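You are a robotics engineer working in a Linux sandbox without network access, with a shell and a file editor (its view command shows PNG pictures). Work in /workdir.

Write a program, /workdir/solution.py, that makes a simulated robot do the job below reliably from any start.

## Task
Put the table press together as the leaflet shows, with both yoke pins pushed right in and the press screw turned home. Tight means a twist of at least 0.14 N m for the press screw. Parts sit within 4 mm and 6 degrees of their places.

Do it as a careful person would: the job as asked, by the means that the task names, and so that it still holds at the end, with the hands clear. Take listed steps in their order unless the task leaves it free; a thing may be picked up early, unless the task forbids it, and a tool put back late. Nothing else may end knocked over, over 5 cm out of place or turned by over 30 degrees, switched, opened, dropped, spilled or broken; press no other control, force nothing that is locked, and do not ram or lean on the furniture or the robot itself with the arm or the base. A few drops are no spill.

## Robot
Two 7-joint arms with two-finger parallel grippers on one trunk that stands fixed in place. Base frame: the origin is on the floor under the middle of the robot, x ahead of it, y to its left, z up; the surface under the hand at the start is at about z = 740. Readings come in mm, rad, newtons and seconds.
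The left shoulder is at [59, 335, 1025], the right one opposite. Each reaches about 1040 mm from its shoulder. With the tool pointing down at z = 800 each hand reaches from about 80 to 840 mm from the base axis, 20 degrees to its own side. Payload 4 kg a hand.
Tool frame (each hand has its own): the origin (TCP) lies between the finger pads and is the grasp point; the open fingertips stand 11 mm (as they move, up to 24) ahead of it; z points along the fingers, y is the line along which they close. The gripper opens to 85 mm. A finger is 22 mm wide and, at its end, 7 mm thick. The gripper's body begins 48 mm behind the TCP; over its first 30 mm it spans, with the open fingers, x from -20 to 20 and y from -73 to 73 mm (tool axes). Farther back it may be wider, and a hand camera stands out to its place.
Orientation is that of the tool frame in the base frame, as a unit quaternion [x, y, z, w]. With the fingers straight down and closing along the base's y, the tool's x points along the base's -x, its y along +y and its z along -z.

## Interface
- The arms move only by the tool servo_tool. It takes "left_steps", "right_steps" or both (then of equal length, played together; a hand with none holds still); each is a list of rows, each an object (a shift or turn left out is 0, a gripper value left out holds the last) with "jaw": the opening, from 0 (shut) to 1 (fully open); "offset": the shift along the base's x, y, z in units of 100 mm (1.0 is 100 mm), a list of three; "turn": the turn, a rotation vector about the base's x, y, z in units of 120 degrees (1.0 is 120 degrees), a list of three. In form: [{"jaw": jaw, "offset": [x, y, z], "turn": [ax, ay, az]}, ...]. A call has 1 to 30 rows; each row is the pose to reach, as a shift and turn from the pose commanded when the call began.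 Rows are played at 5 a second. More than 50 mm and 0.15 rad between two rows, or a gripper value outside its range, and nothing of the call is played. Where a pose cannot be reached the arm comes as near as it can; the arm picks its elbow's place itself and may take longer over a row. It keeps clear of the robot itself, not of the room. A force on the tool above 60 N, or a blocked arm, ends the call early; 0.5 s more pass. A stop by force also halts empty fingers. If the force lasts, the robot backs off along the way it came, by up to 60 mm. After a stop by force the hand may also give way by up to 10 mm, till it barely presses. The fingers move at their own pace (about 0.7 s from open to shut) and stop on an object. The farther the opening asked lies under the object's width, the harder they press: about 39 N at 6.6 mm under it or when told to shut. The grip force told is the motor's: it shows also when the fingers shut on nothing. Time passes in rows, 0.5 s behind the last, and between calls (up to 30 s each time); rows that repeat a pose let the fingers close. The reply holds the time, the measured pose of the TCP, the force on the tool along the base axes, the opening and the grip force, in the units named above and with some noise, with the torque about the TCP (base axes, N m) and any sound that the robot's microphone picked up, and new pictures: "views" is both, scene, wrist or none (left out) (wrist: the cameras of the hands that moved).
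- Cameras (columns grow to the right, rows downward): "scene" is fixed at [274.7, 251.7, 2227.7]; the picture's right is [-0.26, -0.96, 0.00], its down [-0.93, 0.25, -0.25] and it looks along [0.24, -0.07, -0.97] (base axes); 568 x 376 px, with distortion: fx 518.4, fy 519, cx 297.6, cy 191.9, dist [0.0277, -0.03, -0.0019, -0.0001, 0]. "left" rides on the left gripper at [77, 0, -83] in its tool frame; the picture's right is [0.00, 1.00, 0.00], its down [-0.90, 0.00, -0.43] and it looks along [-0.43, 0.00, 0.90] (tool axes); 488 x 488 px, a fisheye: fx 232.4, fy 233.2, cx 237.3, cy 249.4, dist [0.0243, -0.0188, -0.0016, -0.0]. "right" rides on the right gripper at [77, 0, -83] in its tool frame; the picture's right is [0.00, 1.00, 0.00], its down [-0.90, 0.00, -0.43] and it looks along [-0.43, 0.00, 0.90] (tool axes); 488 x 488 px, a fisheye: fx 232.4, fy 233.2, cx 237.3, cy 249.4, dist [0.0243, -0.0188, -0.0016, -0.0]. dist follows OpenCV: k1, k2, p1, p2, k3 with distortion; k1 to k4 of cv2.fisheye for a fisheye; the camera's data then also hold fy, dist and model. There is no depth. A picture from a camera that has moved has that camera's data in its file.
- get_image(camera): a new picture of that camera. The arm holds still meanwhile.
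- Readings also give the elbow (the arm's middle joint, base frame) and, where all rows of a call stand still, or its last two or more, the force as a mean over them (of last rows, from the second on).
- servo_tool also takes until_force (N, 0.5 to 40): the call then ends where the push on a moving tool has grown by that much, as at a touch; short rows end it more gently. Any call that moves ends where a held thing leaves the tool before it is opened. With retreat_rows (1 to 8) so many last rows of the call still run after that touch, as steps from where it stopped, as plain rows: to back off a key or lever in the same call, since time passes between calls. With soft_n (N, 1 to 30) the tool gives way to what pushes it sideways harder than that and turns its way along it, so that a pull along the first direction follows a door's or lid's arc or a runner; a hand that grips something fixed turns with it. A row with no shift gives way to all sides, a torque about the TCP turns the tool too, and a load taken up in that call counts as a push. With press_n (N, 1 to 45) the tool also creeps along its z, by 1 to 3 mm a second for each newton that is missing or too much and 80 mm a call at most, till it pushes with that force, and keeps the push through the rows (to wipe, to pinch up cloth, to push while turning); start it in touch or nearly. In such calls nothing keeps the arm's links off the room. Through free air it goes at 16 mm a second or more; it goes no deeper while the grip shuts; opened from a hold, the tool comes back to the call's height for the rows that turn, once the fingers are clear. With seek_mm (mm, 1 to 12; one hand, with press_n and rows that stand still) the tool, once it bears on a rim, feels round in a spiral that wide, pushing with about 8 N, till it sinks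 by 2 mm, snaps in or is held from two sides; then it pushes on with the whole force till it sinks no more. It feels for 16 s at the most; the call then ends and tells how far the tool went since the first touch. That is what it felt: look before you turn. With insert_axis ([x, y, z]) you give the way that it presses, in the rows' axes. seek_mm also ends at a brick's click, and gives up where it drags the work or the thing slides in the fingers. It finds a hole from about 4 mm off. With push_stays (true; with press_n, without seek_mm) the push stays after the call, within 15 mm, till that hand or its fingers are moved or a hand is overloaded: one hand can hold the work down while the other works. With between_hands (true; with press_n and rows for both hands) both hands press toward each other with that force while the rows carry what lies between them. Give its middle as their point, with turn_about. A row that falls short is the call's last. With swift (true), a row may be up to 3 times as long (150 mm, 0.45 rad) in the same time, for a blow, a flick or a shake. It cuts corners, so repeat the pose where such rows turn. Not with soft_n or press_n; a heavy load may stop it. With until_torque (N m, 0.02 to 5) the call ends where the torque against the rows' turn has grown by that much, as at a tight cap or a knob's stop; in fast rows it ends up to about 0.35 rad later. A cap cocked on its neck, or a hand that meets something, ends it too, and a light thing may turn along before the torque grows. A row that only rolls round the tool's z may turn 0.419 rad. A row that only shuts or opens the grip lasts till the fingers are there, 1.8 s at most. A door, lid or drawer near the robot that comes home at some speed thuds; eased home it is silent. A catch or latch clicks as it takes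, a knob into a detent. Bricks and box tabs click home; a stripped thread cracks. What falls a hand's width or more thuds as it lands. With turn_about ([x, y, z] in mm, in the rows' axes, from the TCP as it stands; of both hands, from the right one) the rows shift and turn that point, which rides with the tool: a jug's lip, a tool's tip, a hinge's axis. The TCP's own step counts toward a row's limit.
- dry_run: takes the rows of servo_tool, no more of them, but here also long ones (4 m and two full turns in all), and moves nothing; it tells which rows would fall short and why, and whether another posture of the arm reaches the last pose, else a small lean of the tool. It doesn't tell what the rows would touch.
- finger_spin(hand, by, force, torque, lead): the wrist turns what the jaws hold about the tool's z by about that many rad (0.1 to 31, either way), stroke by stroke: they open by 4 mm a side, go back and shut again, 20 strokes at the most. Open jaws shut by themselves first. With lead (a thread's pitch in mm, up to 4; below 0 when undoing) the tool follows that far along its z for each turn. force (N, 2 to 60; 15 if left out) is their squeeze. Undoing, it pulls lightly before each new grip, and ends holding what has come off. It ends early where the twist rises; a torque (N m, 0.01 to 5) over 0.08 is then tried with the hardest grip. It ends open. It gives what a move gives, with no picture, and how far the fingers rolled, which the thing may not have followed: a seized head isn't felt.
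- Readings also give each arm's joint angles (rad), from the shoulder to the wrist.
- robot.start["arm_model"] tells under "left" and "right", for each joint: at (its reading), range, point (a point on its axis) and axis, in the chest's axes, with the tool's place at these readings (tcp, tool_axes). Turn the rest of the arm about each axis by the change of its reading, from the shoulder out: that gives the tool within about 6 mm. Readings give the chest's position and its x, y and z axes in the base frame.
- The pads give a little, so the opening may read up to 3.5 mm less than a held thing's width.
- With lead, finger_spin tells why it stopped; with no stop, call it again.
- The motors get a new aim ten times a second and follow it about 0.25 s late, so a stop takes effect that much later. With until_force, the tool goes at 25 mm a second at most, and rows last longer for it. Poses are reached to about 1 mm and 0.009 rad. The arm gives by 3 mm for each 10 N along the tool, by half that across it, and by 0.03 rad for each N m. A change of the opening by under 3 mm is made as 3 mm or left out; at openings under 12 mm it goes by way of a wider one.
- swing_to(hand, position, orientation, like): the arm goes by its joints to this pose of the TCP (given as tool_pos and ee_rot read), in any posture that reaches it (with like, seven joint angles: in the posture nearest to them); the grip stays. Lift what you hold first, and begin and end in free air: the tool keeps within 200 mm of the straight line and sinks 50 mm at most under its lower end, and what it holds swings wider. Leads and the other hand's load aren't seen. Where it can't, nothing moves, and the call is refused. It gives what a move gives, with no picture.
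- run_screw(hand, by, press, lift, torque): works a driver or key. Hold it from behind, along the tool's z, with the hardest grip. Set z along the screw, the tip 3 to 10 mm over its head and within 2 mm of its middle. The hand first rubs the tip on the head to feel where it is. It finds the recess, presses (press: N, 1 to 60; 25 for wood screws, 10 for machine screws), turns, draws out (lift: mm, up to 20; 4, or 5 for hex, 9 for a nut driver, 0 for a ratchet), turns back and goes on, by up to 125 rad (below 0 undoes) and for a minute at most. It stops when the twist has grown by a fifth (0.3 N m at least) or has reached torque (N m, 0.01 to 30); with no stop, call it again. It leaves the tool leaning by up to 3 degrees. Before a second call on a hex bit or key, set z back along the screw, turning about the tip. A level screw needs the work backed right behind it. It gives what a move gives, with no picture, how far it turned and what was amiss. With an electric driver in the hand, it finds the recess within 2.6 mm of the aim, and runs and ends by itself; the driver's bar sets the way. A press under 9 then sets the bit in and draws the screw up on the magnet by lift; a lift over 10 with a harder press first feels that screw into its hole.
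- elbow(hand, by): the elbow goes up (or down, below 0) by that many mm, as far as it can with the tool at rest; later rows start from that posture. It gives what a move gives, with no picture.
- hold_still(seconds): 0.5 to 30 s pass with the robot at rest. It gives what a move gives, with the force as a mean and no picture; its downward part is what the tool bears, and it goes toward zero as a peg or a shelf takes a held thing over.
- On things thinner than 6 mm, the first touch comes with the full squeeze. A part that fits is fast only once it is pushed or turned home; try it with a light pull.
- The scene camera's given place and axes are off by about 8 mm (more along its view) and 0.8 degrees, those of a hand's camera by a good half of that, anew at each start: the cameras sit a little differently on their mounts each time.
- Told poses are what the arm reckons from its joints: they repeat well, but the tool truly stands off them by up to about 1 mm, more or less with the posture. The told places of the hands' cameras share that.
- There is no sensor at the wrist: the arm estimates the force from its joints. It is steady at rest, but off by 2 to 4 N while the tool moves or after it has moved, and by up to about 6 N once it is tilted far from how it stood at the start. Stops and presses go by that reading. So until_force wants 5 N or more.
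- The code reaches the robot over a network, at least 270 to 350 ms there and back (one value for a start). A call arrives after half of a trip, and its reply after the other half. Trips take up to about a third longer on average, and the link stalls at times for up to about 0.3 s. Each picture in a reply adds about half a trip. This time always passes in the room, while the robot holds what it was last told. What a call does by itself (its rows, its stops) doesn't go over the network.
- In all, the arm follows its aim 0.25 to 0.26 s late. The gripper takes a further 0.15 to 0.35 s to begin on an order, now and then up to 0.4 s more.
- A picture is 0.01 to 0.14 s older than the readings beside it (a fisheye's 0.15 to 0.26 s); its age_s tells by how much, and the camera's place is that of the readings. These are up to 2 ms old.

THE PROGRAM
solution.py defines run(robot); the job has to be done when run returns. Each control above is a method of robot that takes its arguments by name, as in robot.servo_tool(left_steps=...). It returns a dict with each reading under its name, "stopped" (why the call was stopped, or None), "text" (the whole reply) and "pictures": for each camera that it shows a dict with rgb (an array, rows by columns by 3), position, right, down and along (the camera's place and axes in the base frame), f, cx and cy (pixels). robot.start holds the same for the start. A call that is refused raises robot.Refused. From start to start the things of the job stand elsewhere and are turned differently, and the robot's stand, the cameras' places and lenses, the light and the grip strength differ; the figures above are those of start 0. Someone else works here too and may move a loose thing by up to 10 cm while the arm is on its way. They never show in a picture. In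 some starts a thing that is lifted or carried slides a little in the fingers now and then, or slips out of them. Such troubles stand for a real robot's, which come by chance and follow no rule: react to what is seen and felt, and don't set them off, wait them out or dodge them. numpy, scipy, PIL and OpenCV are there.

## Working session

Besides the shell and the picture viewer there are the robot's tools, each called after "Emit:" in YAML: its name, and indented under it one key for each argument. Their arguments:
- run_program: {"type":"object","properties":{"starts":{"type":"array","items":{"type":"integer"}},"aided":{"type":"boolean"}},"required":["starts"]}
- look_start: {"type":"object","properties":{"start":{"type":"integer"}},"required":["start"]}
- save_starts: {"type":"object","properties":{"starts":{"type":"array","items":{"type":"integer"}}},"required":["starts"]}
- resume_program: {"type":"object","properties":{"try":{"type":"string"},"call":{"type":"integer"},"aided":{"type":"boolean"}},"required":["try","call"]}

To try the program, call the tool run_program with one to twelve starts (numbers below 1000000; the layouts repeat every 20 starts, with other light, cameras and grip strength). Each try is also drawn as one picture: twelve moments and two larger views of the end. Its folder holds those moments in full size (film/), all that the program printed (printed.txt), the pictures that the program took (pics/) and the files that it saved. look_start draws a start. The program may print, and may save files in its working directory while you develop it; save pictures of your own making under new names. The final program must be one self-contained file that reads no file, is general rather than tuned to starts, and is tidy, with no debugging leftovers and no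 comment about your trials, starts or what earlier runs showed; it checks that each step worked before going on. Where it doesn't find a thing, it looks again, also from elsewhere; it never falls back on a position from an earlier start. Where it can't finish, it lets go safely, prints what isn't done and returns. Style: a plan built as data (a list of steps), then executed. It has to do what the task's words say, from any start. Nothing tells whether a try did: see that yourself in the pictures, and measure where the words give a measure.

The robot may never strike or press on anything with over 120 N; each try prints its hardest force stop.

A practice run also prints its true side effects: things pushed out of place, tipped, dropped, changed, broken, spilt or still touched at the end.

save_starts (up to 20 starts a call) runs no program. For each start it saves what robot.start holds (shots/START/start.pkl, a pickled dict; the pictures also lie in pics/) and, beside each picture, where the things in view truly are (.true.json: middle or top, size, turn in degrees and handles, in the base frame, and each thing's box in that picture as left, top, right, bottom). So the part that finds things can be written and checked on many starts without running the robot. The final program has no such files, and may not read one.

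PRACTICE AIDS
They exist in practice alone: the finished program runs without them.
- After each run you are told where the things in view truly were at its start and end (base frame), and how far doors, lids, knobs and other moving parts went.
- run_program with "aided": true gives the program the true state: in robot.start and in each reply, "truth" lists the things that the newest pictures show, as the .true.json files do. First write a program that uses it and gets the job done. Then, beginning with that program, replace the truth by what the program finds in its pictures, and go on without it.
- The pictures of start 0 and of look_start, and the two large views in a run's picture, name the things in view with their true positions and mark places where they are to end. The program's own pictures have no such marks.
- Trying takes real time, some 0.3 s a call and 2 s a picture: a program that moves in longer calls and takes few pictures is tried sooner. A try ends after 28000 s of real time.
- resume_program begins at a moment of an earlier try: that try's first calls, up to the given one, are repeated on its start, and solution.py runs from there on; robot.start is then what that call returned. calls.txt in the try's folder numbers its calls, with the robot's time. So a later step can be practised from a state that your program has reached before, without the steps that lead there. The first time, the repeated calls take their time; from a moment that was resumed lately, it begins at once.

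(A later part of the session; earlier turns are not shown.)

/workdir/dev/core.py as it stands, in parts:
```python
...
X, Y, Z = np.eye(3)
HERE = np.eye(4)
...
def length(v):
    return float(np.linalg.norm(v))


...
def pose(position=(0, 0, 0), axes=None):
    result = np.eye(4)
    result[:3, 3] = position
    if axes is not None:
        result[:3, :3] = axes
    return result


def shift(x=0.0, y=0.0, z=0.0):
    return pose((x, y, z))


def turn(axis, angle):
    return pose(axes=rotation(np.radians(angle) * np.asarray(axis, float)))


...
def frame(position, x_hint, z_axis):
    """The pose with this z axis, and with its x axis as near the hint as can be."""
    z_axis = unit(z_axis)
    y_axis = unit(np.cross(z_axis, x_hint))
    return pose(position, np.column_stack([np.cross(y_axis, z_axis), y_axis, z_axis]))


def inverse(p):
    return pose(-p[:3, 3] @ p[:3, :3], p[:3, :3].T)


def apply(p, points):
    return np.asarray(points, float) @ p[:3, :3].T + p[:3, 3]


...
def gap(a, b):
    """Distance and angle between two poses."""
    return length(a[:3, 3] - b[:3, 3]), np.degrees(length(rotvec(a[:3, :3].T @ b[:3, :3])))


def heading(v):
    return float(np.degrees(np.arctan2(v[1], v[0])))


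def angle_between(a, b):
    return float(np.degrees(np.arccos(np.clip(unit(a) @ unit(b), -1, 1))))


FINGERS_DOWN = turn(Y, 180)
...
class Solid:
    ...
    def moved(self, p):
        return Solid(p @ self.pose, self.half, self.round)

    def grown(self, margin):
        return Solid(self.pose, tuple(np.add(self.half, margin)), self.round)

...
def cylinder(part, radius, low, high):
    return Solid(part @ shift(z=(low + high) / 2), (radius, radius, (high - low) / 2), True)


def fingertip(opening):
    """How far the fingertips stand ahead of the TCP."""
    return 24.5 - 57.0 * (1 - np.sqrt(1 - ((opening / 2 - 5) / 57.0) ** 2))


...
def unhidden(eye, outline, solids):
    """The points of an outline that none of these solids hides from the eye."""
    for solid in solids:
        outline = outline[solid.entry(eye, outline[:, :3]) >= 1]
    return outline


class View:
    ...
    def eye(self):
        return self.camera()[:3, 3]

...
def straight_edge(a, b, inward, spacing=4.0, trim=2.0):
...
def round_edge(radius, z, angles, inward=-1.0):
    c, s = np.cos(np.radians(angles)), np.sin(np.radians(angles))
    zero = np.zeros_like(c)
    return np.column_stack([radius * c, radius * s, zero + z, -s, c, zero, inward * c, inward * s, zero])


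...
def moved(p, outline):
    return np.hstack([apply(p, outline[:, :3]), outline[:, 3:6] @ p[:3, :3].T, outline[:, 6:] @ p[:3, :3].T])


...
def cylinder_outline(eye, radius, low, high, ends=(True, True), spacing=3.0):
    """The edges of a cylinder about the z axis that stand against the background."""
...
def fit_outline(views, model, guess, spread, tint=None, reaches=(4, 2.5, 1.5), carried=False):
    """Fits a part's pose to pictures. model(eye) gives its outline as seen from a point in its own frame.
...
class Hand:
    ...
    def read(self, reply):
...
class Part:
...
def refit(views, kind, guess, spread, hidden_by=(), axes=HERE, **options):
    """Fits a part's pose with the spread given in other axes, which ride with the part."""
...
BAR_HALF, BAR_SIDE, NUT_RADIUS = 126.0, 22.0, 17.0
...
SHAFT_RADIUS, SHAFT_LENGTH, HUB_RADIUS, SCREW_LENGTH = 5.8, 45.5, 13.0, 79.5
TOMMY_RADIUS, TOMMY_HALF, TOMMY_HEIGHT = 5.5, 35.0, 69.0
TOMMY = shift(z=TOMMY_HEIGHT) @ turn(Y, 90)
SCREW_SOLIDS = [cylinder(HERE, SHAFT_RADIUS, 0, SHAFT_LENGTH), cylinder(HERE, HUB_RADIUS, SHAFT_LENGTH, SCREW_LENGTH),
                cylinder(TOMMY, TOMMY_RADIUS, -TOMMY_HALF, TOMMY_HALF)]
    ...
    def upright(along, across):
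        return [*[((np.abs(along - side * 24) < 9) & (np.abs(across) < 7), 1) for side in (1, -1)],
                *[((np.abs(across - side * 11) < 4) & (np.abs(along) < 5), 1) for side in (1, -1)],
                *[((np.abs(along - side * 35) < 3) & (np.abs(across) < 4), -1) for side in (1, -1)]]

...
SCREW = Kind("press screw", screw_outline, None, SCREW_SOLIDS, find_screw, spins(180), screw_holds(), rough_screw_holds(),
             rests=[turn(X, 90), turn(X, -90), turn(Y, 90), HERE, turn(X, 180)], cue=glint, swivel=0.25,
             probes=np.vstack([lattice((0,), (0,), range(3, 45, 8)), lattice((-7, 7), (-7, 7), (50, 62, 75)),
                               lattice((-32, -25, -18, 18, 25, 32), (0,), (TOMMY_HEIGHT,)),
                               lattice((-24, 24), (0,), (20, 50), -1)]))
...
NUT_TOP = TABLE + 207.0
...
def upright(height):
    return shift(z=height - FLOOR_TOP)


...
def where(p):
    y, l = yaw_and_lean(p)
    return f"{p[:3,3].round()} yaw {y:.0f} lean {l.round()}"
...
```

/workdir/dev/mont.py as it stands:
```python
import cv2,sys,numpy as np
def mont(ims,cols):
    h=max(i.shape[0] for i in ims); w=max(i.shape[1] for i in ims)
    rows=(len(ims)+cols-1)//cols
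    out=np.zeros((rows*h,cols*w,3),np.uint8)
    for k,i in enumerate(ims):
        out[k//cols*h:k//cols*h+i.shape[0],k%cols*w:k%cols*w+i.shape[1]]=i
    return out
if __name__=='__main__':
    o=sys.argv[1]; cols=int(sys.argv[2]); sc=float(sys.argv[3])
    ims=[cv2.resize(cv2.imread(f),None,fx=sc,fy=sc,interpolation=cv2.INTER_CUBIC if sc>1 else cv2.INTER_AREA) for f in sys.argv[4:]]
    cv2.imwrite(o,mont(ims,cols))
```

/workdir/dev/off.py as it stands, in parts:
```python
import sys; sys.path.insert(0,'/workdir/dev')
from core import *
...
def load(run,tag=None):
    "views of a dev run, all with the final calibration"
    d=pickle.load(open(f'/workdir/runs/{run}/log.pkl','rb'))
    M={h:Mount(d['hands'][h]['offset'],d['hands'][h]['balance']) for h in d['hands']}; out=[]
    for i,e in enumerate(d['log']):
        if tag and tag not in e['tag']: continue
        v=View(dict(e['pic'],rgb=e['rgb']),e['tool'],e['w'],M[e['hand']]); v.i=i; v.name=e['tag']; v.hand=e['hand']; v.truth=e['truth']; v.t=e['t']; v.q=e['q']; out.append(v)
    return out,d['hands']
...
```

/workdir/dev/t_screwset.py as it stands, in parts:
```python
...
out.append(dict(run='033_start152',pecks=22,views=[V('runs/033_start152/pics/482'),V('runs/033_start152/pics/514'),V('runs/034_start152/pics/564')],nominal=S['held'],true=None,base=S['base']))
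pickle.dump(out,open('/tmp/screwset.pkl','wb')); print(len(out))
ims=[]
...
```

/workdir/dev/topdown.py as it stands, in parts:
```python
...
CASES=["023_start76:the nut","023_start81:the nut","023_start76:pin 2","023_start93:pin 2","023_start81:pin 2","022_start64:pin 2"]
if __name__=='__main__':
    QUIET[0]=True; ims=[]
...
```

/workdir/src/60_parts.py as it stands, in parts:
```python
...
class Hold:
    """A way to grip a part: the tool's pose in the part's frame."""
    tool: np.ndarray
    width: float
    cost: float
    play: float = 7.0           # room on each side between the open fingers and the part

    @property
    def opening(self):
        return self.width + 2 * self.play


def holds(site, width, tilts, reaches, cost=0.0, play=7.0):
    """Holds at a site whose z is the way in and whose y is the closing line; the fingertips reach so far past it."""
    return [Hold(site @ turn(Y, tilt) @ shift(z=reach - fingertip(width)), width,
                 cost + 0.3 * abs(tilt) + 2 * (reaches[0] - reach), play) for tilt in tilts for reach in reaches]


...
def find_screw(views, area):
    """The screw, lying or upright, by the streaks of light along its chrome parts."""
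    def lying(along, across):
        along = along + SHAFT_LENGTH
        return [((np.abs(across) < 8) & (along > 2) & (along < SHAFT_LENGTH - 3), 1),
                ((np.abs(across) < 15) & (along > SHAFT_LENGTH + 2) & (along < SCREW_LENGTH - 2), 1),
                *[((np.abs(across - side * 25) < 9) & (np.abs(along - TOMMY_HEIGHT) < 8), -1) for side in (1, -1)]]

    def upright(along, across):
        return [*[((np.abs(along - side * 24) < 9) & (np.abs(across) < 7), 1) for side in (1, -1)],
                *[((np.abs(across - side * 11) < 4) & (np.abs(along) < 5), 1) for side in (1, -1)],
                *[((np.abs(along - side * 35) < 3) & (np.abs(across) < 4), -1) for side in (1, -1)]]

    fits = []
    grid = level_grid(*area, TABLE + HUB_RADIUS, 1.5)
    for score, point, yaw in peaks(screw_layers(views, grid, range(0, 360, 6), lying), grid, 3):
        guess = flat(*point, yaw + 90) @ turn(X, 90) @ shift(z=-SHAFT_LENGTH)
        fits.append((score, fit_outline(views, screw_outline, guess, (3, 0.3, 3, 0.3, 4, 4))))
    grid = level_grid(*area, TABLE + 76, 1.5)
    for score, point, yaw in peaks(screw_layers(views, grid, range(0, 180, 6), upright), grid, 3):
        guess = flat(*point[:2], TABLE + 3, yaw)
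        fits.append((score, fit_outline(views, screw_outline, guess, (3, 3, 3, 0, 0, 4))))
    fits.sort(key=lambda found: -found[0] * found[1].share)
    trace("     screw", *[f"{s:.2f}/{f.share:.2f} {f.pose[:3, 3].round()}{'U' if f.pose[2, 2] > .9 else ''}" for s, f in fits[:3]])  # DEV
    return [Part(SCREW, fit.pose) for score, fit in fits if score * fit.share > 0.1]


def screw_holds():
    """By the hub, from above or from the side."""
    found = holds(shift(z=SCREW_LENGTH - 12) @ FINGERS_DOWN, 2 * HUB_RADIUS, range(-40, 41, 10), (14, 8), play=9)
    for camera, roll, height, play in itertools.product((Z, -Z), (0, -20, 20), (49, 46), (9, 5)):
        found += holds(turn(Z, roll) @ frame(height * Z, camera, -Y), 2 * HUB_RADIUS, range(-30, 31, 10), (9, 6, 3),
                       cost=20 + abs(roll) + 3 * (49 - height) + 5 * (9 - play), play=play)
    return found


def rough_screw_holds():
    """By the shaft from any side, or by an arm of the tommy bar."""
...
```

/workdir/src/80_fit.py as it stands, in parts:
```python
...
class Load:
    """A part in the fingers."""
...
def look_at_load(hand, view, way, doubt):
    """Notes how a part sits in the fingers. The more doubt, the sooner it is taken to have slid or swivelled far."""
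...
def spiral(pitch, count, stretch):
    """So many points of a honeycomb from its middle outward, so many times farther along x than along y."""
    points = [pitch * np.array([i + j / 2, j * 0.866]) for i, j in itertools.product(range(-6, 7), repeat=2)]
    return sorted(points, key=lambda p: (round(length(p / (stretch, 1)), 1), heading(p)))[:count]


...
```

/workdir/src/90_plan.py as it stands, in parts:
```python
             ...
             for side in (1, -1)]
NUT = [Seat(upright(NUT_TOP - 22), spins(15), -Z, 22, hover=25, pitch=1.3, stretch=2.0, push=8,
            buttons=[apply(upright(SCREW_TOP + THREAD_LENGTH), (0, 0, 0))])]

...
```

View /workdir/v/sset0.png

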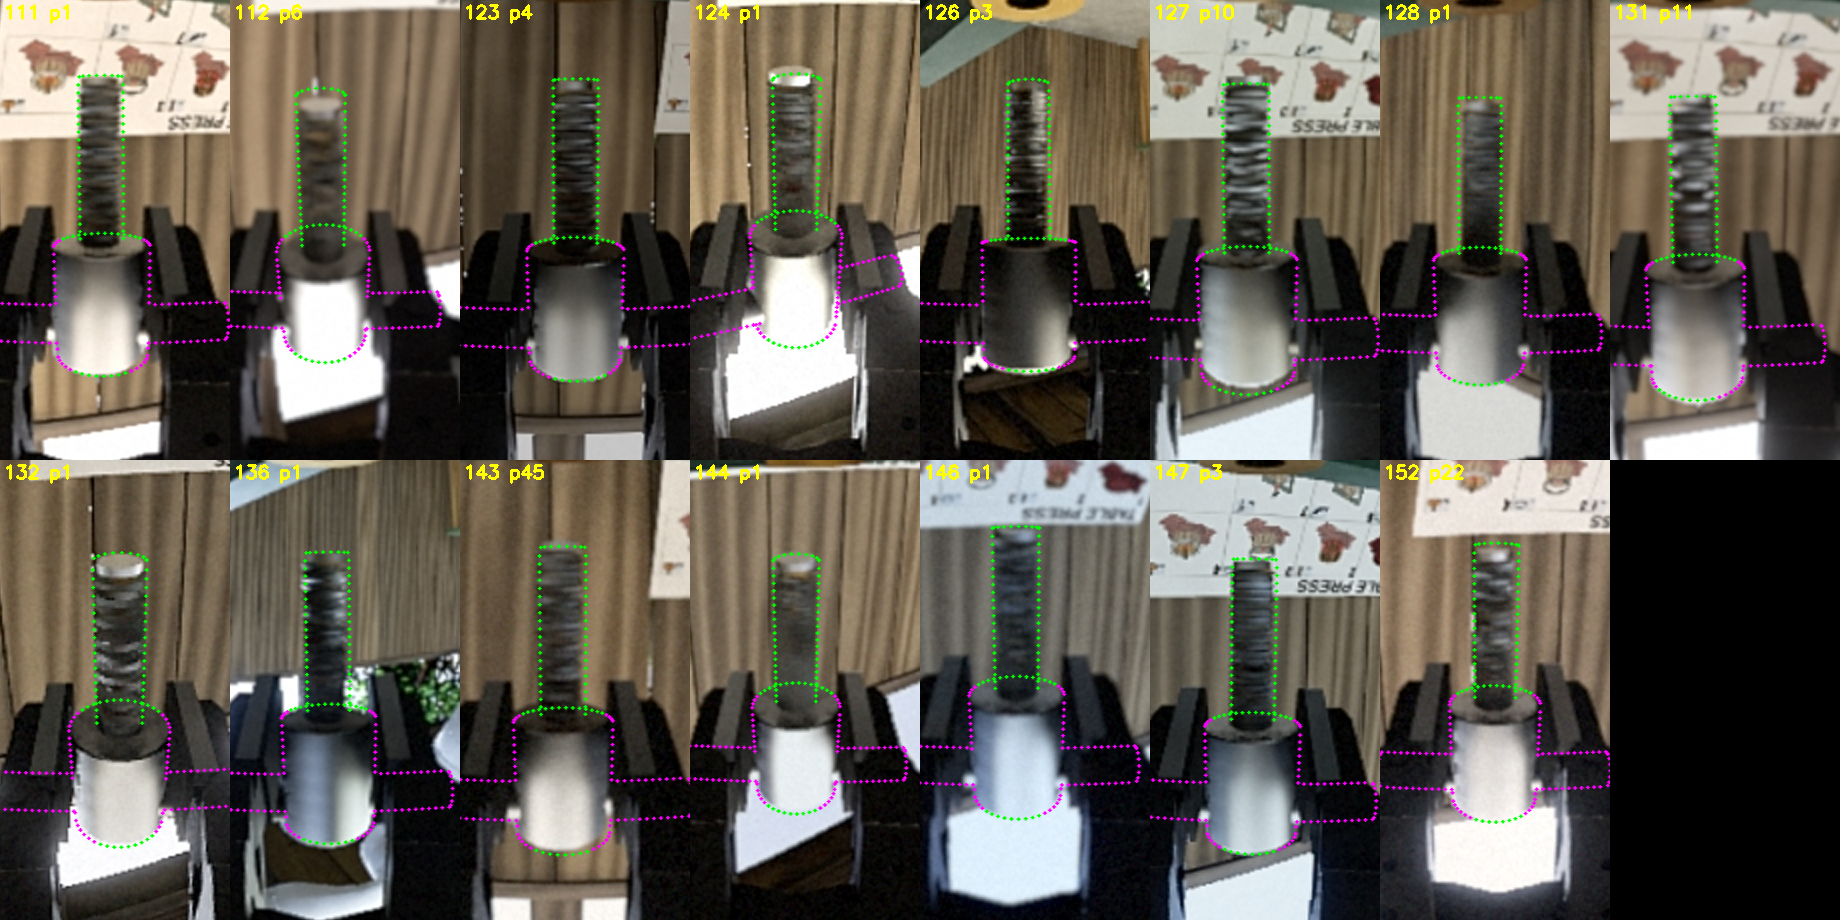

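View /workdir/v/sset1.png

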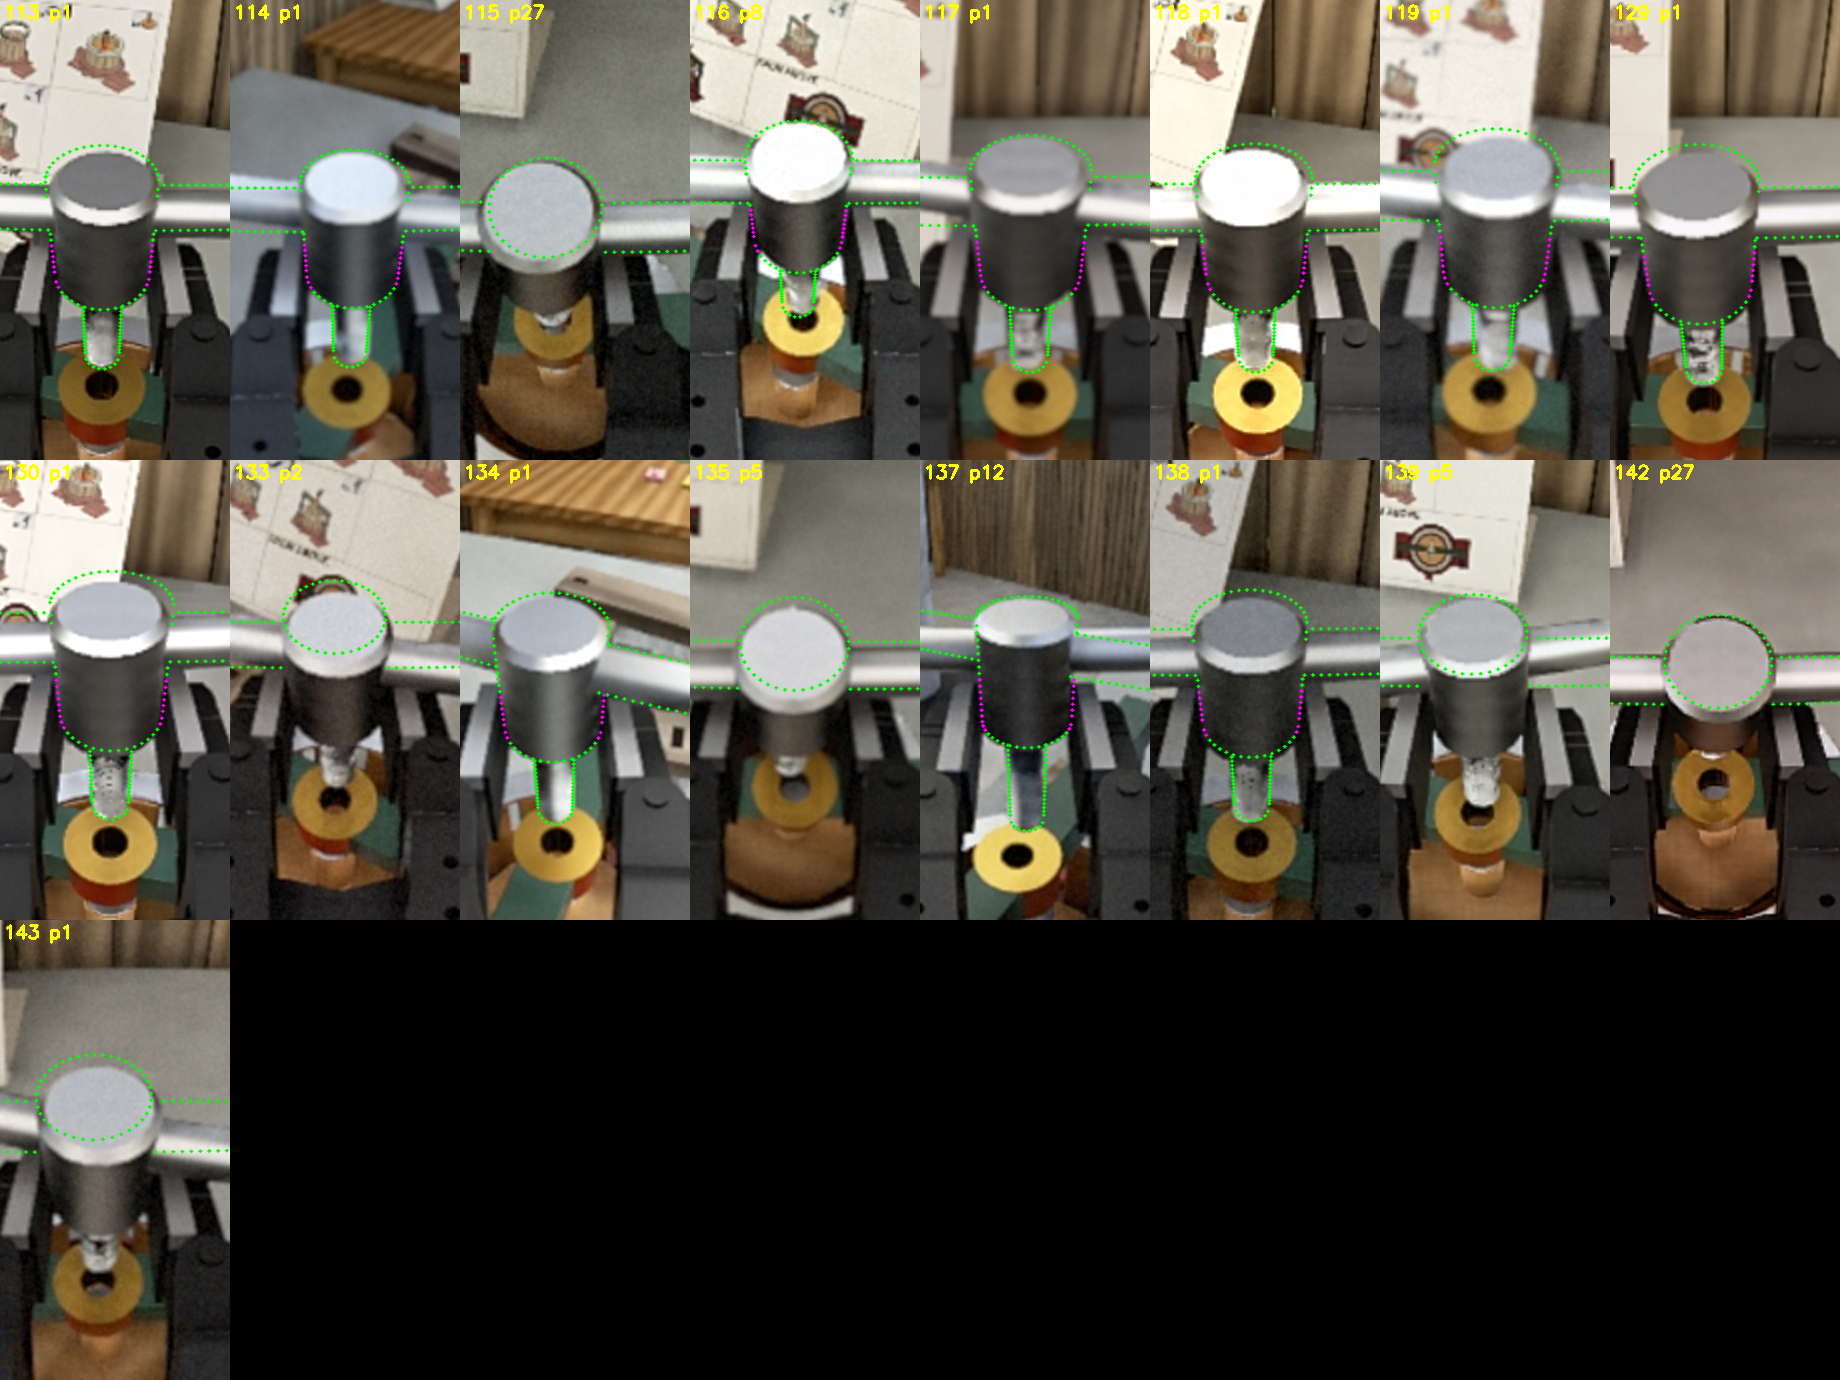

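```bash
cd /workdir && cat > dev/t_screwfit.py <<'E'
import sys; sys.path.insert(0,'/workdir/dev')
from off import *
C=pickle.load(open('/tmp/screwset.pkl','rb'))
_,hub,tommy=SCREW_SOLIDS
def full(eye,top=True,under=True,tip=1):
    arms=unhidden(eye,moved(TOMMY,cylinder_outline(apply(inverse(TOMMY),eye),TOMMY_RADIUS,-TOMMY_HALF,TOMMY_HALF,spacing=2.0)),[hub])
    shaft=cylinder_outline(eye,SHAFT_RADIUS,0.8,SHAFT_LENGTH,(True,False),2.0)
    shaft=shaft.repeat(np.where(shaft[:,2]<0.9,tip,1),axis=0)
    head=cylinder_outline(eye,HUB_RADIUS,SHAFT_LENGTH,SCREW_LENGTH-1.2,(True,not(top and eye[2]>SCREW_LENGTH)),spacing=2.0)
    E=[arms,unhidden(eye,shaft,[hub,tommy]),unhidden(eye,head,[tommy])]
    if top and eye[2]>SCREW_LENGTH: E.append(round_edge(HUB_RADIUS-1.5,SCREW_LENGTH,np.arange(0,360,9)))
    if under and eye[2]<SHAFT_LENGTH: E.append(round_edge(HUB_RADIUS,SHAFT_LENGTH,heading(eye)+np.arange(-60,61,6)))
    return np.vstack(E)
def est(v,held,outline,doubt,sz,sw,swivels=range(-20,21,5)):
    K=replace(SCREW,outline=outline); pads=shift(z=fingertip(26)-12); way=-Z@v.tool[:3,:3]; fits=[]
    for slide,s in itertools.product((0,4,8),sorted(swivels,key=abs)) if doubt else [(0,0)]:
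        ax=shift(*slide*(Z-way*way[2]))@pads@turn(Y,s)
        f=refit([v],K,ax@inverse(pads)@held,(2,.3,sz,.3,sw,.4),axes=ax,carried=True,reaches=(7,4,2.5,1.5))
        fits.append((f.weight*(doubt if fits else 1),f))
    f=max(fits,key=lambda p:p[0])[1]
    return (f.pose if f.share>.45 else held),f.share
VAR={'old':(screw_outline,0,1.5,.25),'full':(full,0,1.5,.25),'full z.5':(full,0,.5,.25),'full z.5 s1':(full,0,.5,1),'full z.5 s2':(full,0,.5,2),'full z1 s2':(full,0,1,2),'old z.5':(screw_outline,0,.5,.25)}
if __name__=='__main__':
  print(' '*32,'nominal    ',*[f'{k:17}' for k in VAR]); errs={k:[] for k in ['nom',*VAR]}
  for c in sorted(C,key=lambda c:(abs(c['nominal'][2,2])>.8,c['nominal'][0,2]>0)):
    t=c['true'] if c['true'] is not None else c['nominal']; v=c['views'][0]
    kind='top ' if abs(c['nominal'][2,2])>.8 else 'up  ' if c['nominal'][0,2]>0 else 'down'
    ax=frame(t[:3,3],Y,t[:3,2]); e=lambda p:apply(inverse(ax),p[:3,3])
    row=f"{c['run']} {kind} p{c['pecks']:<3}{'?' if c['true'] is None else ' '} {angle_between(c['nominal'][:3,2],Z):4.0f}  {e(c['nominal'])[0]:5.1f}{e(c['nominal'])[1]:5.1f}  "
    errs['nom'].append(e(c['nominal'])[:2])
    for k,a in VAR.items():
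        p,s=est(v,c['nominal'],*a); row+=f"| {e(p)[0]:5.1f}{e(p)[1]:5.1f} {s:4.2f} "; errs[k].append(e(p)[:2])
    print(row)
  for k in errs: print(k,np.sqrt(np.mean(np.square(errs[k]),0)),(np.linalg.norm(errs[k],axis=1)>1.8).sum())
E
OMP_NUM_THREADS=1 python3 dev/t_screwfit.py
```

```text
                                 nominal     old               full              full z.5          full z.5 s1       full z.5 s2       full z1 s2        old z.5          
025_start111 down p1     110    0.8  0.2  |   0.3 -0.7 0.57 |   0.2 -1.0 0.50 |   0.8  0.2 0.42 |   0.2 -0.4 0.49 |   0.2 -1.4 0.53 |   0.3 -2.9 0.64 |   0.2 -0.2 0.51 
027_start112 down p6      90    0.9 -0.2  |   0.6 -0.3 0.66 |   0.5 -1.5 0.67 |   0.6 -0.1 0.65 |   0.6 -0.5 0.62 |   0.6 -0.8 0.64 |   0.5 -0.9 0.68 |   0.6 -0.1 0.70 
027_start123 down p4     110   -0.1  2.5  |  -0.1  1.3 0.85 |  -0.2  1.3 0.80 |  -0.1  1.9 0.70 |  -0.1  1.9 0.71 |  -0.1  1.8 0.73 |  -0.2  1.0 0.76 |  -0.1  1.9 0.79 
031_start124 down p1      90    2.4 -0.9  |   1.3  0.2 0.53 |   1.4 -1.6 0.48 |   1.4 -0.6 0.59 |   1.3 -0.3 0.59 |   1.3  0.0 0.59 |   1.4 -0.4 0.59 |   1.3 -0.7 0.53 
031_start126 down p3     120    0.5  1.2  |  -0.1 -1.7 0.55 |  -0.1 -0.7 0.70 |  -0.2  1.0 0.59 |  -0.2  0.7 0.62 |  -0.2 -2.0 0.56 |  -0.2 -0.5 0.54 |  -0.1 -0.0 0.51 
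031_start127 down p10    110    0.9  0.3  |   0.9 -2.8 0.71 |   1.0 -0.5 0.73 |   1.0  0.3 0.70 |   0.9  1.2 0.75 |   0.9  1.8 0.76 |   1.0  1.3 0.81 |   1.0  0.5 0.78 
031_start128 down p1     110   -0.9  0.7  |  -0.4 -0.7 0.81 |  -0.4 -0.7 0.75 |  -0.5 -0.2 0.74 |  -0.5 -0.2 0.74 |  -0.5 -0.2 0.74 |  -0.4 -0.9 0.75 |  -0.5 -0.2 0.79 
031_start131 down p11    110   -1.1 -0.2  |  -1.3 -0.8 0.72 |  -1.3 -0.4 0.70 |  -1.3 -0.3 0.76 |  -1.4 -0.9 0.71 |  -1.4 -1.6 0.74 |  -1.4 -1.5 0.72 |  -1.3 -0.8 0.74 
031_start132 down p1      90    0.3  0.8  |   0.2 -0.4 0.70 |   0.2  0.3 0.69 |   0.2  0.6 0.67 |   0.2  1.2 0.69 |   0.2  1.7 0.72 |   0.2  1.5 0.74 |   0.2  0.7 0.64 
032_start136 down p1     110    0.3 -1.0  |  -0.5 -0.5 0.74 |  -0.5 -0.4 0.70 |  -0.5 -0.8 0.70 |  -0.5 -0.7 0.70 |  -0.5 -0.7 0.69 |  -0.5 -0.3 0.69 |  -0.5 -0.9 0.68 
032_start143 down p45 ?  110    0.0  0.0  |  -0.8 -3.0 0.62 |  -0.8 -2.3 0.56 |  -0.8 -0.1 0.68 |  -0.8  0.7 0.68 |  -0.8  1.5 0.68 |  -0.8  1.2 0.68 |  -0.8  0.0 0.60 
032_start144 down p1      90   -0.2  1.6  |  -0.3  0.2 0.67 |  -0.3  0.4 0.70 |  -0.3  1.2 0.67 |  -0.3  1.6 0.71 |  -0.3  2.0 0.70 |  -0.3  1.3 0.70 |  -0.3  1.4 0.59 
032_start146 down p1     100    0.4  0.8  |   0.3  1.0 0.70 |   0.3  1.0 0.64 |   0.3  0.9 0.64 |   0.3  0.8 0.64 |   0.3  1.1 0.63 |   0.4  2.5 0.61 |   0.3  1.0 0.70 
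032_start147 down p3     110    0.3  0.3  |  -0.2 -0.8 0.79 |  -0.2 -1.0 0.66 |  -0.2 -0.3 0.66 |  -0.2 -0.8 0.60 |  -0.2 -1.6 0.67 |  -0.3 -2.6 0.78 |  -0.2 -0.3 0.75 
033_start152 down p22 ?  100    0.0  0.0  |  -0.7  1.8 0.65 |  -0.8 -1.4 0.66 |  -0.8 -0.2 0.57 |  -0.9  0.5 0.61 |  -0.8  1.4 0.63 |  -0.8  1.2 0.63 |  -0.8  0.3 0.59 
027_start113 up   p1     100   -0.5 -1.4  |  -0.1 -0.1 0.58 |  -0.2 -0.4 0.55 |  -0.2 -1.4 0.56 |  -0.2 -1.3 0.56 |  -0.2 -1.3 0.56 |  -0.2 -1.0 0.55 |  -0.2 -1.3 0.49 
027_start114 up   p1     100   -0.7 -1.7  |  -0.2 -0.7 0.46 |  -0.1 -0.8 0.48 |  -0.7 -1.7 0.44 |  -0.7 -1.7 0.44 |  -0.7 -1.7 0.44 |  -0.1 -1.0 0.47 |  -0.7 -1.7 0.45 
027_start115 up   p27    120    0.2  7.0  |  -0.1  6.4 0.65 |  -0.2  6.7 0.65 |  -0.2  6.6 0.67 |  -0.2  7.4 0.69 |  -0.3  7.7 0.69 |  -0.3  7.7 0.72 |  -0.0  6.4 0.62 
027_start116 up   p8     110   -0.6  2.8  |  -0.5  3.7 0.62 |   0.1  4.5 0.59 |  -0.0  3.0 0.53 |  -0.1  3.2 0.54 |  -0.1  3.3 0.55 |   0.1  4.3 0.61 |  -0.6  2.7 0.51 
027_start117 up   p1     100    0.1  0.1  |   0.1  0.1 0.43 |   0.1  0.1 0.37 |   0.1  0.1 0.35 |   0.1  0.1 0.38 |   0.1  0.1 0.38 |   0.1  0.1 0.40 |   0.1  0.1 0.37 
027_start118 up   p1     100   -0.4 -0.7  |  -0.8 -0.0 0.69 |  -0.8  0.1 0.63 |  -0.8 -0.5 0.60 |  -0.9 -0.9 0.58 |  -0.8 -1.1 0.58 |  -0.9 -0.5 0.60 |  -0.8 -0.5 0.64 
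027_start119 up   p1     100    0.1  0.2  |   0.1  0.2 0.43 |   1.5  0.6 0.48 |   1.5  0.1 0.46 |   1.5 -0.7 0.50 |   1.6 -1.0 0.53 |   1.5 -0.5 0.50 |   0.1  0.2 0.43 
031_start129 up   p1     100    0.8  0.6  |   0.3 -0.1 0.66 |   0.3 -0.1 0.65 |   0.3  0.1 0.68 |   0.3 -0.4 0.72 |   0.3 -0.7 0.71 |   0.4 -0.9 0.70 |   0.3  0.1 0.67 
031_start130 up   p1     100    0.0 -0.6  |  -0.1  0.3 0.62 |  -0.1  0.4 0.63 |  -0.1 -0.6 0.55 |  -0.1 -1.3 0.63 |  -0.2 -1.4 0.62 |  -0.2 -1.1 0.63 |  -0.2 -0.5 0.53 
031_start133 up   p2     110   -0.9 -0.1  |  -0.9  0.7 0.55 |   0.0  0.1 0.55 |  -0.0 -0.7 0.49 |  -0.0 -0.7 0.49 |  -0.1 -0.6 0.48 |  -0.0 -0.3 0.52 |  -0.9 -0.1 0.37 
031_start134 up   p1     100   -0.5 -1.0  |  -0.2  0.1 0.72 |  -0.3 -0.3 0.67 |  -0.3 -0.9 0.65 |  -0.3 -1.4 0.62 |  -0.2 -1.9 0.68 |  -0.2 -1.4 0.74 |  -0.3 -0.9 0.63 
031_start135 up   p5     120   -0.2  0.7  |  -0.5  0.1 0.71 |  -0.9 -0.0 0.68 |  -0.9 -0.3 0.66 |  -0.9 -0.4 0.67 |  -0.9 -0.4 0.67 |  -0.9 -0.2 0.67 |  -0.5 -0.5 0.68 
032_start137 up   p12     90   -0.1  0.5  |  -0.7  1.1 0.61 |  -0.7  1.5 0.56 |  -0.6  0.8 0.60 |  -0.6  0.4 0.56 |  -0.6  0.1 0.56 |  -0.6  0.8 0.60 |  -0.6  0.8 0.60 
032_start138 up   p1     100   -0.5  0.6  |  -0.8 -0.1 0.56 |  -0.8 -0.0 0.62 |  -0.8  0.1 0.62 |  -0.8 -0.3 0.64 |  -0.8 -0.4 0.64 |  -0.8 -0.6 0.63 |  -0.8  0.0 0.57 
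032_start139 up   p5     110   -1.1  0.4  |  -1.1  0.4 0.39 |  -1.1  0.4 0.40 |  -1.1  0.4 0.32 |  -1.1  0.4 0.27 |  -1.1  0.4 0.31 |  -1.1  0.4 0.39 |  -1.1  0.4 0.34 
032_start142 up   p27    120   -0.5 -7.1  |  -0.4 -5.8 0.80 |  -0.4 -5.9 0.69 |  -0.3 -7.1 0.51 |  -0.3 -6.8 0.48 |  -0.3 -6.1 0.49 |  -0.3 -3.0 0.70 |  -0.4 -7.2 0.57 
032_start143 up   p1     110   -1.0  0.4  |  -1.0  0.4 0.40 |  -1.0  0.4 0.43 |  -1.0  0.4 0.35 |  -1.0  0.4 0.40 |  -1.0  0.4 0.39 |  -1.0  0.4 0.41 |  -1.0  0.4 0.32 
025_start102 top  p1     180   -0.7 -0.1  |  -0.7 -0.1 0.36 |  -0.7 -0.1 0.35 |  -0.7 -0.1 0.36 |  -0.7 -0.1 0.36 |  -0.7 -0.1 0.38 |  -0.7 -0.1 0.35 |  -0.7 -0.1 0.30 
027_start122 top  p6     180    1.1  0.1  |   0.9 -1.4 0.60 |   0.9 -0.9 0.60 |   0.9 -1.7 0.64 |   0.9 -2.0 0.53 |   0.9 -4.6 0.58 |   0.9 -4.4 0.59 |   0.9 -2.1 0.65 
031_start125 top  p1     180    0.4 -0.6  |   0.4 -0.6 0.27 |   1.2 -0.7 0.48 |   0.4 -0.6 0.34 |   0.4 -0.6 0.33 |   0.4 -0.6 0.33 |   0.4 -0.6 0.43 |   0.4 -0.6 0.29 
032_start145 top  p1     180   -0.4 -0.5  |  -0.3  0.3 0.61 |  -0.4  0.1 0.62 |  -0.3 -1.1 0.53 |  -0.3 -0.1 0.61 |  -0.3  0.5 0.62 |  -0.3  0.7 0.61 |  -0.3 -1.1 0.49 
027_start120 top  p1     160   -0.4 -0.2  |  -0.4 -0.2 0.45 |  -0.4 -0.2 0.42 |  -0.4 -0.2 0.34 |  -0.4 -0.2 0.36 |  -0.4 -0.2 0.37 |  -0.4 -0.2 0.36 |  -0.4 -0.2 0.32 
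027_start121 top  p3     170   -1.4 -0.3  |  -1.2 -1.1 0.45 |  -1.3 -0.8 0.46 |  -1.3 -0.8 0.46 |  -1.3 -0.2 0.46 |  -1.4 -0.3 0.44 |  -1.3 -0.1 0.45 |  -1.2 -1.0 0.47 
032_start140 top  p1     160    0.5  0.1  |   0.5  0.1 0.36 |   1.1 -0.3 0.47 |   1.2 -0.2 0.46 |   1.2 -0.5 0.46 |   0.5  0.1 0.42 |   1.1 -0.5 0.45 |   0.5  0.1 0.30 
032_start141 top  p3     170    0.3 -0.3  |  -0.1 -1.0 0.54 |  -0.1 -0.9 0.53 |  -0.1 -1.2 0.50 |  -0.1 -1.0 0.53 |  -0.1 -0.7 0.52 |  -0.1 -0.6 0.55 |  -0.1 -1.2 0.50 
nom [0.73 1.8 ] 6
old [0.63 1.77] 6
full [0.72 1.77] 5
full z.5 [0.72 1.77] 6
full z.5 s1 [0.7  1.89] 6
full z.5 s2 [0.7  2.09] 12
full z1 s2 [0.7  1.94] 8
old z.5 [0.65 1.76] 6
```

```bash
cd /workdir && cat > dev/t_nut.py <<'E'
import sys; sys.path.insert(0,'/workdir/dev')
from t_screwfit import *
def nut_outline(eye):
    half=BAR_SIDE/2; side=np.sign(eye[0])*half; y=np.sqrt(NUT_RADIUS**2-half**2)
    E=[straight_edge((side,s*y,-BAR_SIDE),(side,s*y,0),-s*Y,2.0) for s in (1,-1)]
    E=[unhidden(eye,np.vstack(E),[cylinder(HERE,NUT_RADIUS-0.3,-BAR_SIDE,0)])]
    if eye[2]>0.3*length(eye[:2]):
        E=[round_edge(NUT_RADIUS,0,np.arange(0,360,9)),round_edge(6.8,0,np.arange(0,360,12),inward=1.0)]
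    else:
        sides=cylinder_outline(eye,NUT_RADIUS,-BAR_SIDE,0,(False,False),2.0); E.append(sides[np.abs(sides[:,0])>half])
    return np.vstack(E)
R=[]
for c in sorted(C,key=lambda c:(abs(c['nominal'][2,2])>.8,c['nominal'][0,2]>0)):
    kind='top ' if abs(c['nominal'][2,2])>.8 else 'up  ' if c['nominal'][0,2]>0 else 'down'
    v=c['views'][0]; t=c['true'] if c['true'] is not None else c['nominal']; ax=frame(t[:3,3],Y,t[:3,2])
    p,_=est(v,c['nominal'],screw_outline,0,.5 if kind=='down' else 1.5,.25); e=apply(inverse(ax),p[:3,3])
    nut=c['base']@upright(NUT_TOP); scr=[s.grown(1).moved(inverse(nut)@v.tool@p) for s in SCREW_SOLIDS]
    f=fit_outline([v],lambda eye:unhidden(eye,nut_outline(eye),scr),nut,(1.5,1.5,.3,0,0,0),reaches=(5,3,1.5))
    d=(f.pose[:3,3]-nut[:3,3])@(v.tool@ax)[:3,:3]
    row=f"{c['run'][-3:]} {kind} p{c['pecks']:<3} err {e[0]:5.1f}{e[1]:5.1f} nut {d[0]:5.1f}{d[1]:5.1f} {f.share:.2f} {f.count:3}"
    if c['true'] is not None and c['pecks']<20 and f.share>.5: R.append((*e[:2],*d[:2]))
    if kind!='top ':
      for o in (screw_outline,full):
        q,s=est(c['views'][-1] if c['pecks']!=22 else c['views'][1],c['nominal'],o,.9,.5 if kind=='down' else 1.5,.25); e=apply(inverse(ax),q[:3,3]); row+=f" | {e[1]:5.1f} {s:.2f}"
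    print(row)
R=np.array(R); print('rms',np.sqrt((R[:,:2]**2).mean(0)),'after',np.sqrt(((R[:,:2]-R[:,2:])**2).mean(0)),[round(np.corrcoef(R[:,k],R[:,k+2])[0,1],2) for k in (0,1)])
E
OMP_NUM_THREADS=1 python3 dev/t_nut.py
```

```text
111 down p1   err   0.2 -0.2 nut   2.4 -1.1 1.00  20 | -15.6 0.58 | -19.5 0.59
112 down p6   err   0.6 -0.1 nut   0.3 -2.0 0.70  14 |  -0.1 0.70 |   7.4 0.70
123 down p4   err  -0.1  1.9 nut   0.8 -1.2 0.50  10 |  -5.4 0.86 |   1.9 0.70
124 down p1   err   1.3 -0.7 nut   0.5 -0.6 1.00  20 |   7.0 0.68 |   7.4 0.65
126 down p3   err  -0.1 -0.0 nut   0.1 -0.3 0.99  69 |   4.6 0.75 |  -2.0 0.70
127 down p10  err   1.0  0.5 nut   0.3 -1.3 0.95  19 |   4.5 0.80 |  -3.4 0.74
128 down p1   err  -0.5 -0.2 nut   0.3  0.1 0.95  19 |  -7.5 0.83 |  -0.2 0.74
131 down p11  err  -1.3 -0.8 nut  -0.2 -1.1 0.50  10 |  -8.1 0.74 |  -8.2 0.78
132 down p1   err   0.2  0.7 nut   0.8 -1.2 1.00  20 | -14.5 0.76 |   0.6 0.67
136 down p1   err  -0.5 -0.9 nut  -1.1 -0.6 0.67  20 |  -0.9 0.68 |  -0.8 0.70
143 down p45  err  -0.8  0.0 nut   0.8 -1.3 1.00  20 |  -0.1 0.64 |  -3.8 0.64
144 down p1   err  -0.3  1.4 nut  -0.1 -0.0 1.00  20 |  -6.4 0.66 |   1.2 0.67
146 down p1   err   0.3  1.0 nut   0.4 -0.0 0.95  19 | -10.6 0.81 | -10.7 0.80
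147 down p3   err  -0.2 -0.3 nut   0.5 -1.1 0.95  19 | -11.9 0.86 | -12.0 0.81
152 down p22  err  -0.8  0.3 nut   1.0 -0.6 0.95  19 | -12.0 0.73 | -15.2 0.73
113 up   p1   err  -0.1 -0.1 nut  -0.0 -0.0 1.00  28 |   3.5 0.64 |   1.0 0.64
114 up   p1   err  -0.2 -0.7 nut  -0.7 -1.5 1.00  18 |  -0.7 0.46 |  -0.8 0.48
115 up   p27  err  -0.1  6.4 nut   1.0  0.9 0.48  16 |   1.1 0.86 |   6.9 0.75
116 up   p8   err  -0.5  3.7 nut   0.6  1.9 0.44  16 |  -0.6 0.55 |  -0.5 0.61
117 up   p1   err   0.1  0.1 nut  -0.3 -0.5 1.00  30 |   6.3 0.47 |   0.1 0.44
118 up   p1   err  -0.8 -0.0 nut   0.1 -1.2 1.00  29 |  -0.0 0.69 |   0.1 0.63
119 up   p1   err   0.1  0.2 nut   0.2  0.1 1.00  30 |   0.2 0.43 |   0.6 0.48
129 up   p1   err   0.3 -0.1 nut  -0.5 -0.3 0.88  30 |  -0.1 0.66 |  -0.1 0.65
130 up   p1   err  -0.1  0.3 nut   0.0 -0.3 1.00  20 |   0.3 0.62 |   0.4 0.63
133 up   p2   err  -0.9  0.7 nut   0.0 -0.5 0.94  15 |   0.7 0.55 |   0.1 0.55
134 up   p1   err  -0.2  0.1 nut  -0.1 -0.1 0.95  37 |   0.1 0.72 |   0.6 0.70
135 up   p5   err  -0.5  0.1 nut  -0.3 -0.6 0.37  10 |   0.1 0.71 |  -0.0 0.68
137 up   p12  err  -0.7  1.1 nut  -2.3  0.8 0.57   8 |   0.8 0.56 |   1.3 0.55
138 up   p1   err  -0.8 -0.1 nut  -0.1 -0.6 1.00  20 |  -0.1 0.56 |  -0.0 0.62
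139 up   p5   err  -1.1  0.4 nut  -0.7  0.1 0.90  36 |  -9.3 0.48 |  -8.4 0.52
142 up   p27  err  -0.4 -5.8 nut  -1.1 -0.4 0.97  29 |   0.1 0.76 |   0.3 0.73
143 up   p1   err  -1.0  0.4 nut  -0.8 -0.1 1.00  36 |   0.4 0.40 |   0.4 0.43
102 top  p1   err  -0.7 -0.1 nut  -0.3 -0.0 0.96  43
122 top  p6   err   0.9 -1.4 nut  -0.2 -0.4 0.20   9
125 top  p1   err   0.4 -0.6 nut   0.2 -0.0 1.00  42
145 top  p1   err  -0.3  0.3 nut  -0.7  0.1 1.00  51
120 top  p1   err  -0.4 -0.2 nut  -0.6  0.1 0.60   9
121 top  p3   err  -1.2 -1.1 nut  -1.5 -0.5 0.44  12
140 top  p1   err   0.5  0.1 nut  -0.3 -0.1 0.75   6
141 top  p3   err  -0.1 -1.0 nut  -0.6  0.2 0.89  16
rms [0.58 0.56] after [0.71 0.86] [np.float64(0.44), np.float64(0.2)]
```

```bash
cd /workdir && python3 - <<'E'
def sub(f,a,b):
    s=open(f).read(); assert s.count(a)==1,(f,a,s.count(a)); open(f,'w').write(s.replace(a,b))
sub('src/60_parts.py','''    play: float = 7.0           # room on each side between the open fingers and the part
''','''    play: float = 7.0           # room on each side between the open fingers and the part
    swivel: int = 20            # up to which angle the camera can tell how the part has turned between the fingers
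''')
sub('src/60_parts.py','''def holds(site, width, tilts, reaches, cost=0.0, play=7.0):''','''def holds(site, width, tilts, reaches, cost=0.0, play=7.0, swivel=20):''')
sub('src/60_parts.py','''2 * (reaches[0] - reach), play) for tilt in tilts for reach in reaches]''','''2 * (reaches[0] - reach), play, swivel) for tilt in tilts for reach in reaches]''')
sub('src/60_parts.py','''    """By the hub, from above or from the side."""
    found = holds(shift(z=SCREW_LENGTH - 12) @ FINGERS_DOWN, 2 * HUB_RADIUS, range(-40, 41, 10), (14, 8), play=9)
    for camera, roll, height, play in itertools.product((Z, -Z), (0, -20, 20), (49, 46), (9, 5)):
''','''    """By the hub, from above or from the side. Seen from its tip, the screw looks alike however it leans."""
    found = holds(shift(z=SCREW_LENGTH - 12) @ FINGERS_DOWN, 2 * HUB_RADIUS, range(-40, 41, 10), (14, 8), play=9, swivel=10)
    for (camera, swivel), roll, height, play in itertools.product(((Z, 10), (-Z, 0)), (0, -20, 20), (49, 46), (9, 5)):
''')
sub('src/60_parts.py','''5 * (9 - play), play=play)
    return found


def rough_screw''','''5 * (9 - play), play=play, swivel=swivel)
    return found


def rough_screw''')
sub('src/80_fit.py','''    fits = []
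    for slide, swivel in itertools.product((0, 4, 8), sorted(range(-20, 21, 5), key=abs)) if doubt else [(0, 0)]:
        axes = shift(*slide * (Z - way * way[2])) @ pads @ turn(Y, swivel)
        fit = refit([view], load.kind, axes @ inverse(pads) @ load.held, (2, 0.3, 1.5, 0.3, load.kind.swivel, 0.4),
                    axes=axes, carried=True, reaches=(7, 4, 2.5, 1.5))
''','''    fits, most = [], load.hold.swivel
    spread = (2, 0.3, 1.5 if most else 0.4, 0.3, load.kind.swivel, 0.4)
    for slide, swivel in itertools.product((0, 4, 8), sorted(range(-most, most + 1, 5), key=abs)) if doubt and most else [(0, 0)]:
        axes = shift(*slide * (Z - way * way[2])) @ pads @ turn(Y, swivel)
        fit = refit([view], load.kind, axes @ inverse(pads) @ load.held, spread, axes=axes, carried=True,
                    reaches=(7, 4, 2.5, 1.5))
''')
sub('src/90_plan.py','''hover=25, pitch=1.3, stretch=2.0, push=8,
            buttons=''','''hover=25, pitch=1.6, stretch=1.3, push=8,
            rounds=((7, 0.0), (19, 0.7), (31, 0.9)), buttons=''')
E
dev/build.sh && cat > /tmp/chk.py <<'E'
import sys; sys.path.insert(0,'/workdir/dev')
from off import *
import types
for n in (7,19,31): p=np.array(spiral(1.6,n,1.3)); print(n,np.abs(p).max(0))
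core.note=lambda *a:None
C=pickle.load(open('/tmp/screwset.pkl','rb'))
for c in C:
    if abs(c['nominal'][2,2])>.8: continue
    down=c['nominal'][0,2]<0
    hold=min(SCREW.holds,key=lambda h:sum(gap(inverse(h.tool)@l,c['nominal'])[1] for l in [HERE])+gap(inverse(h.tool),c['nominal'])[0])
    h=types.SimpleNamespace(load=Load(SCREW,c['nominal'],26.,hold,None)); t=c['true'] if c['true'] is not None else c['nominal']; ax=frame(t[:3,3],Y,t[:3,2]); o=[]
    for k,d in enumerate((0.,.7,.9)):
        look_at_load(h,c['views'][min(k,len(c['views'])-1,1 if c['pecks']==22 else 9)],-Z,d); o.append(apply(inverse(ax),h.load.held[:3,3])[:2].round(1))
    print(c['run'][-3:],'down' if down else 'up',hold.swivel,c['pecks'],*o)
E
OMP_NUM_THREADS=1 python3 /tmp/chk.py
```

```text
7 [1.6  1.39]
19 [3.2  2.77]
31 [4.8  4.16]
111 down 0 1 [ 0.2 -0.1] [-0.  -0.3] [-0.  -0.5]
112 down 0 6 [ 0.6 -0.1] [ 0.6 -0.1] [ 0.5 -0.1]
113 up 10 1 [-0.1 -0.1] [-0.   4.1] [-0.   4.1]
114 up 10 1 [-0.2 -0.7] [-0.1  0. ] [-0.2 -4.7]
115 up 10 27 [-0.1  6.4] [0.1 6.6] [0.2 0.9]
116 up 10 8 [-0.5  3.7] [-0.6  4.4] [-0.1 -0.2]
117 up 10 1 [0.1 0.1] [0.1 0.1] [-0.6  6.3]
118 up 10 1 [-0.8 -0. ] [-0.9  0.1] [-0.9  0.2]
119 up 10 1 [0.1 0.2] [0.1 0.2] [0.1 0.2]
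123 down 0 4 [-0.1  2. ] [-0.2  1.7] [-0.2  1.6]
124 down 0 1 [ 1.3 -0.8] [ 1.1 -0.6] [ 1.1 -0.5]
126 down 0 3 [-0.2  0.9] [-0.5  1. ] [-0.6  1. ]
127 down 0 10 [1.  0.8] [0.8 0.3] [ 0.8 -0. ]
128 down 0 1 [-0.5 -0.1] [-0.4 -0.4] [-0.2 -0.6]
129 up 10 1 [ 0.3 -0.1] [ 0.2 -0.2] [ 0.1 -0.2]
130 up 10 1 [-0.1  0.3] [-0.1  0.6] [-0.1  0.5]
131 down 0 11 [-1.3 -0.7] [-0.8 -0.8] [-0.6 -0.8]
132 down 0 1 [0.2 0.8] [0.2 0.8] [0.2 0.7]
133 up 10 2 [-0.9  0.7] [-1.   1.4] [-1.2  2.7]
134 up 10 1 [-0.2  0.1] [-0.   0.4] [0.  0.4]
135 up 10 5 [-0.5  0.1] [-0.6  0.3] [-0.8  0.4]
136 down 0 1 [-0.5 -1. ] [-0.7 -0.8] [-0.7 -0.7]
137 up 10 12 [-0.7  1.1] [-0.6  1. ] [-0.6  1. ]
138 up 10 1 [-0.8 -0.1] [-0.9 -0.2] [-0.9 -0.3]
139 up 10 5 [-1.1  0.4] [-1.1  0.4] [-1.1  0.4]
142 up 10 27 [-0.4 -5.8] [-0.3 -5.7] [-0.2  0.4]
143 down 0 45 [-0.8  0.4] [-0.5  0.1] [-0.9 -0.3]
143 up 10 1 [-1.   0.4] [-1.   0.4] [-1.   0.4]
144 down 0 1 [-0.3  1.5] [-0.3  1.3] [-0.3  1.2]
146 down 0 1 [0.3 1. ] [0.3 1. ] [0.3 1. ]
147 down 0 3 [-0.2 -0.2] [-0.3 -0.5] [-0.4 -0.7]
152 down 0 22 [-0.8  0.1] [-1.3 -0.2] [-1.5 -0.5]
```

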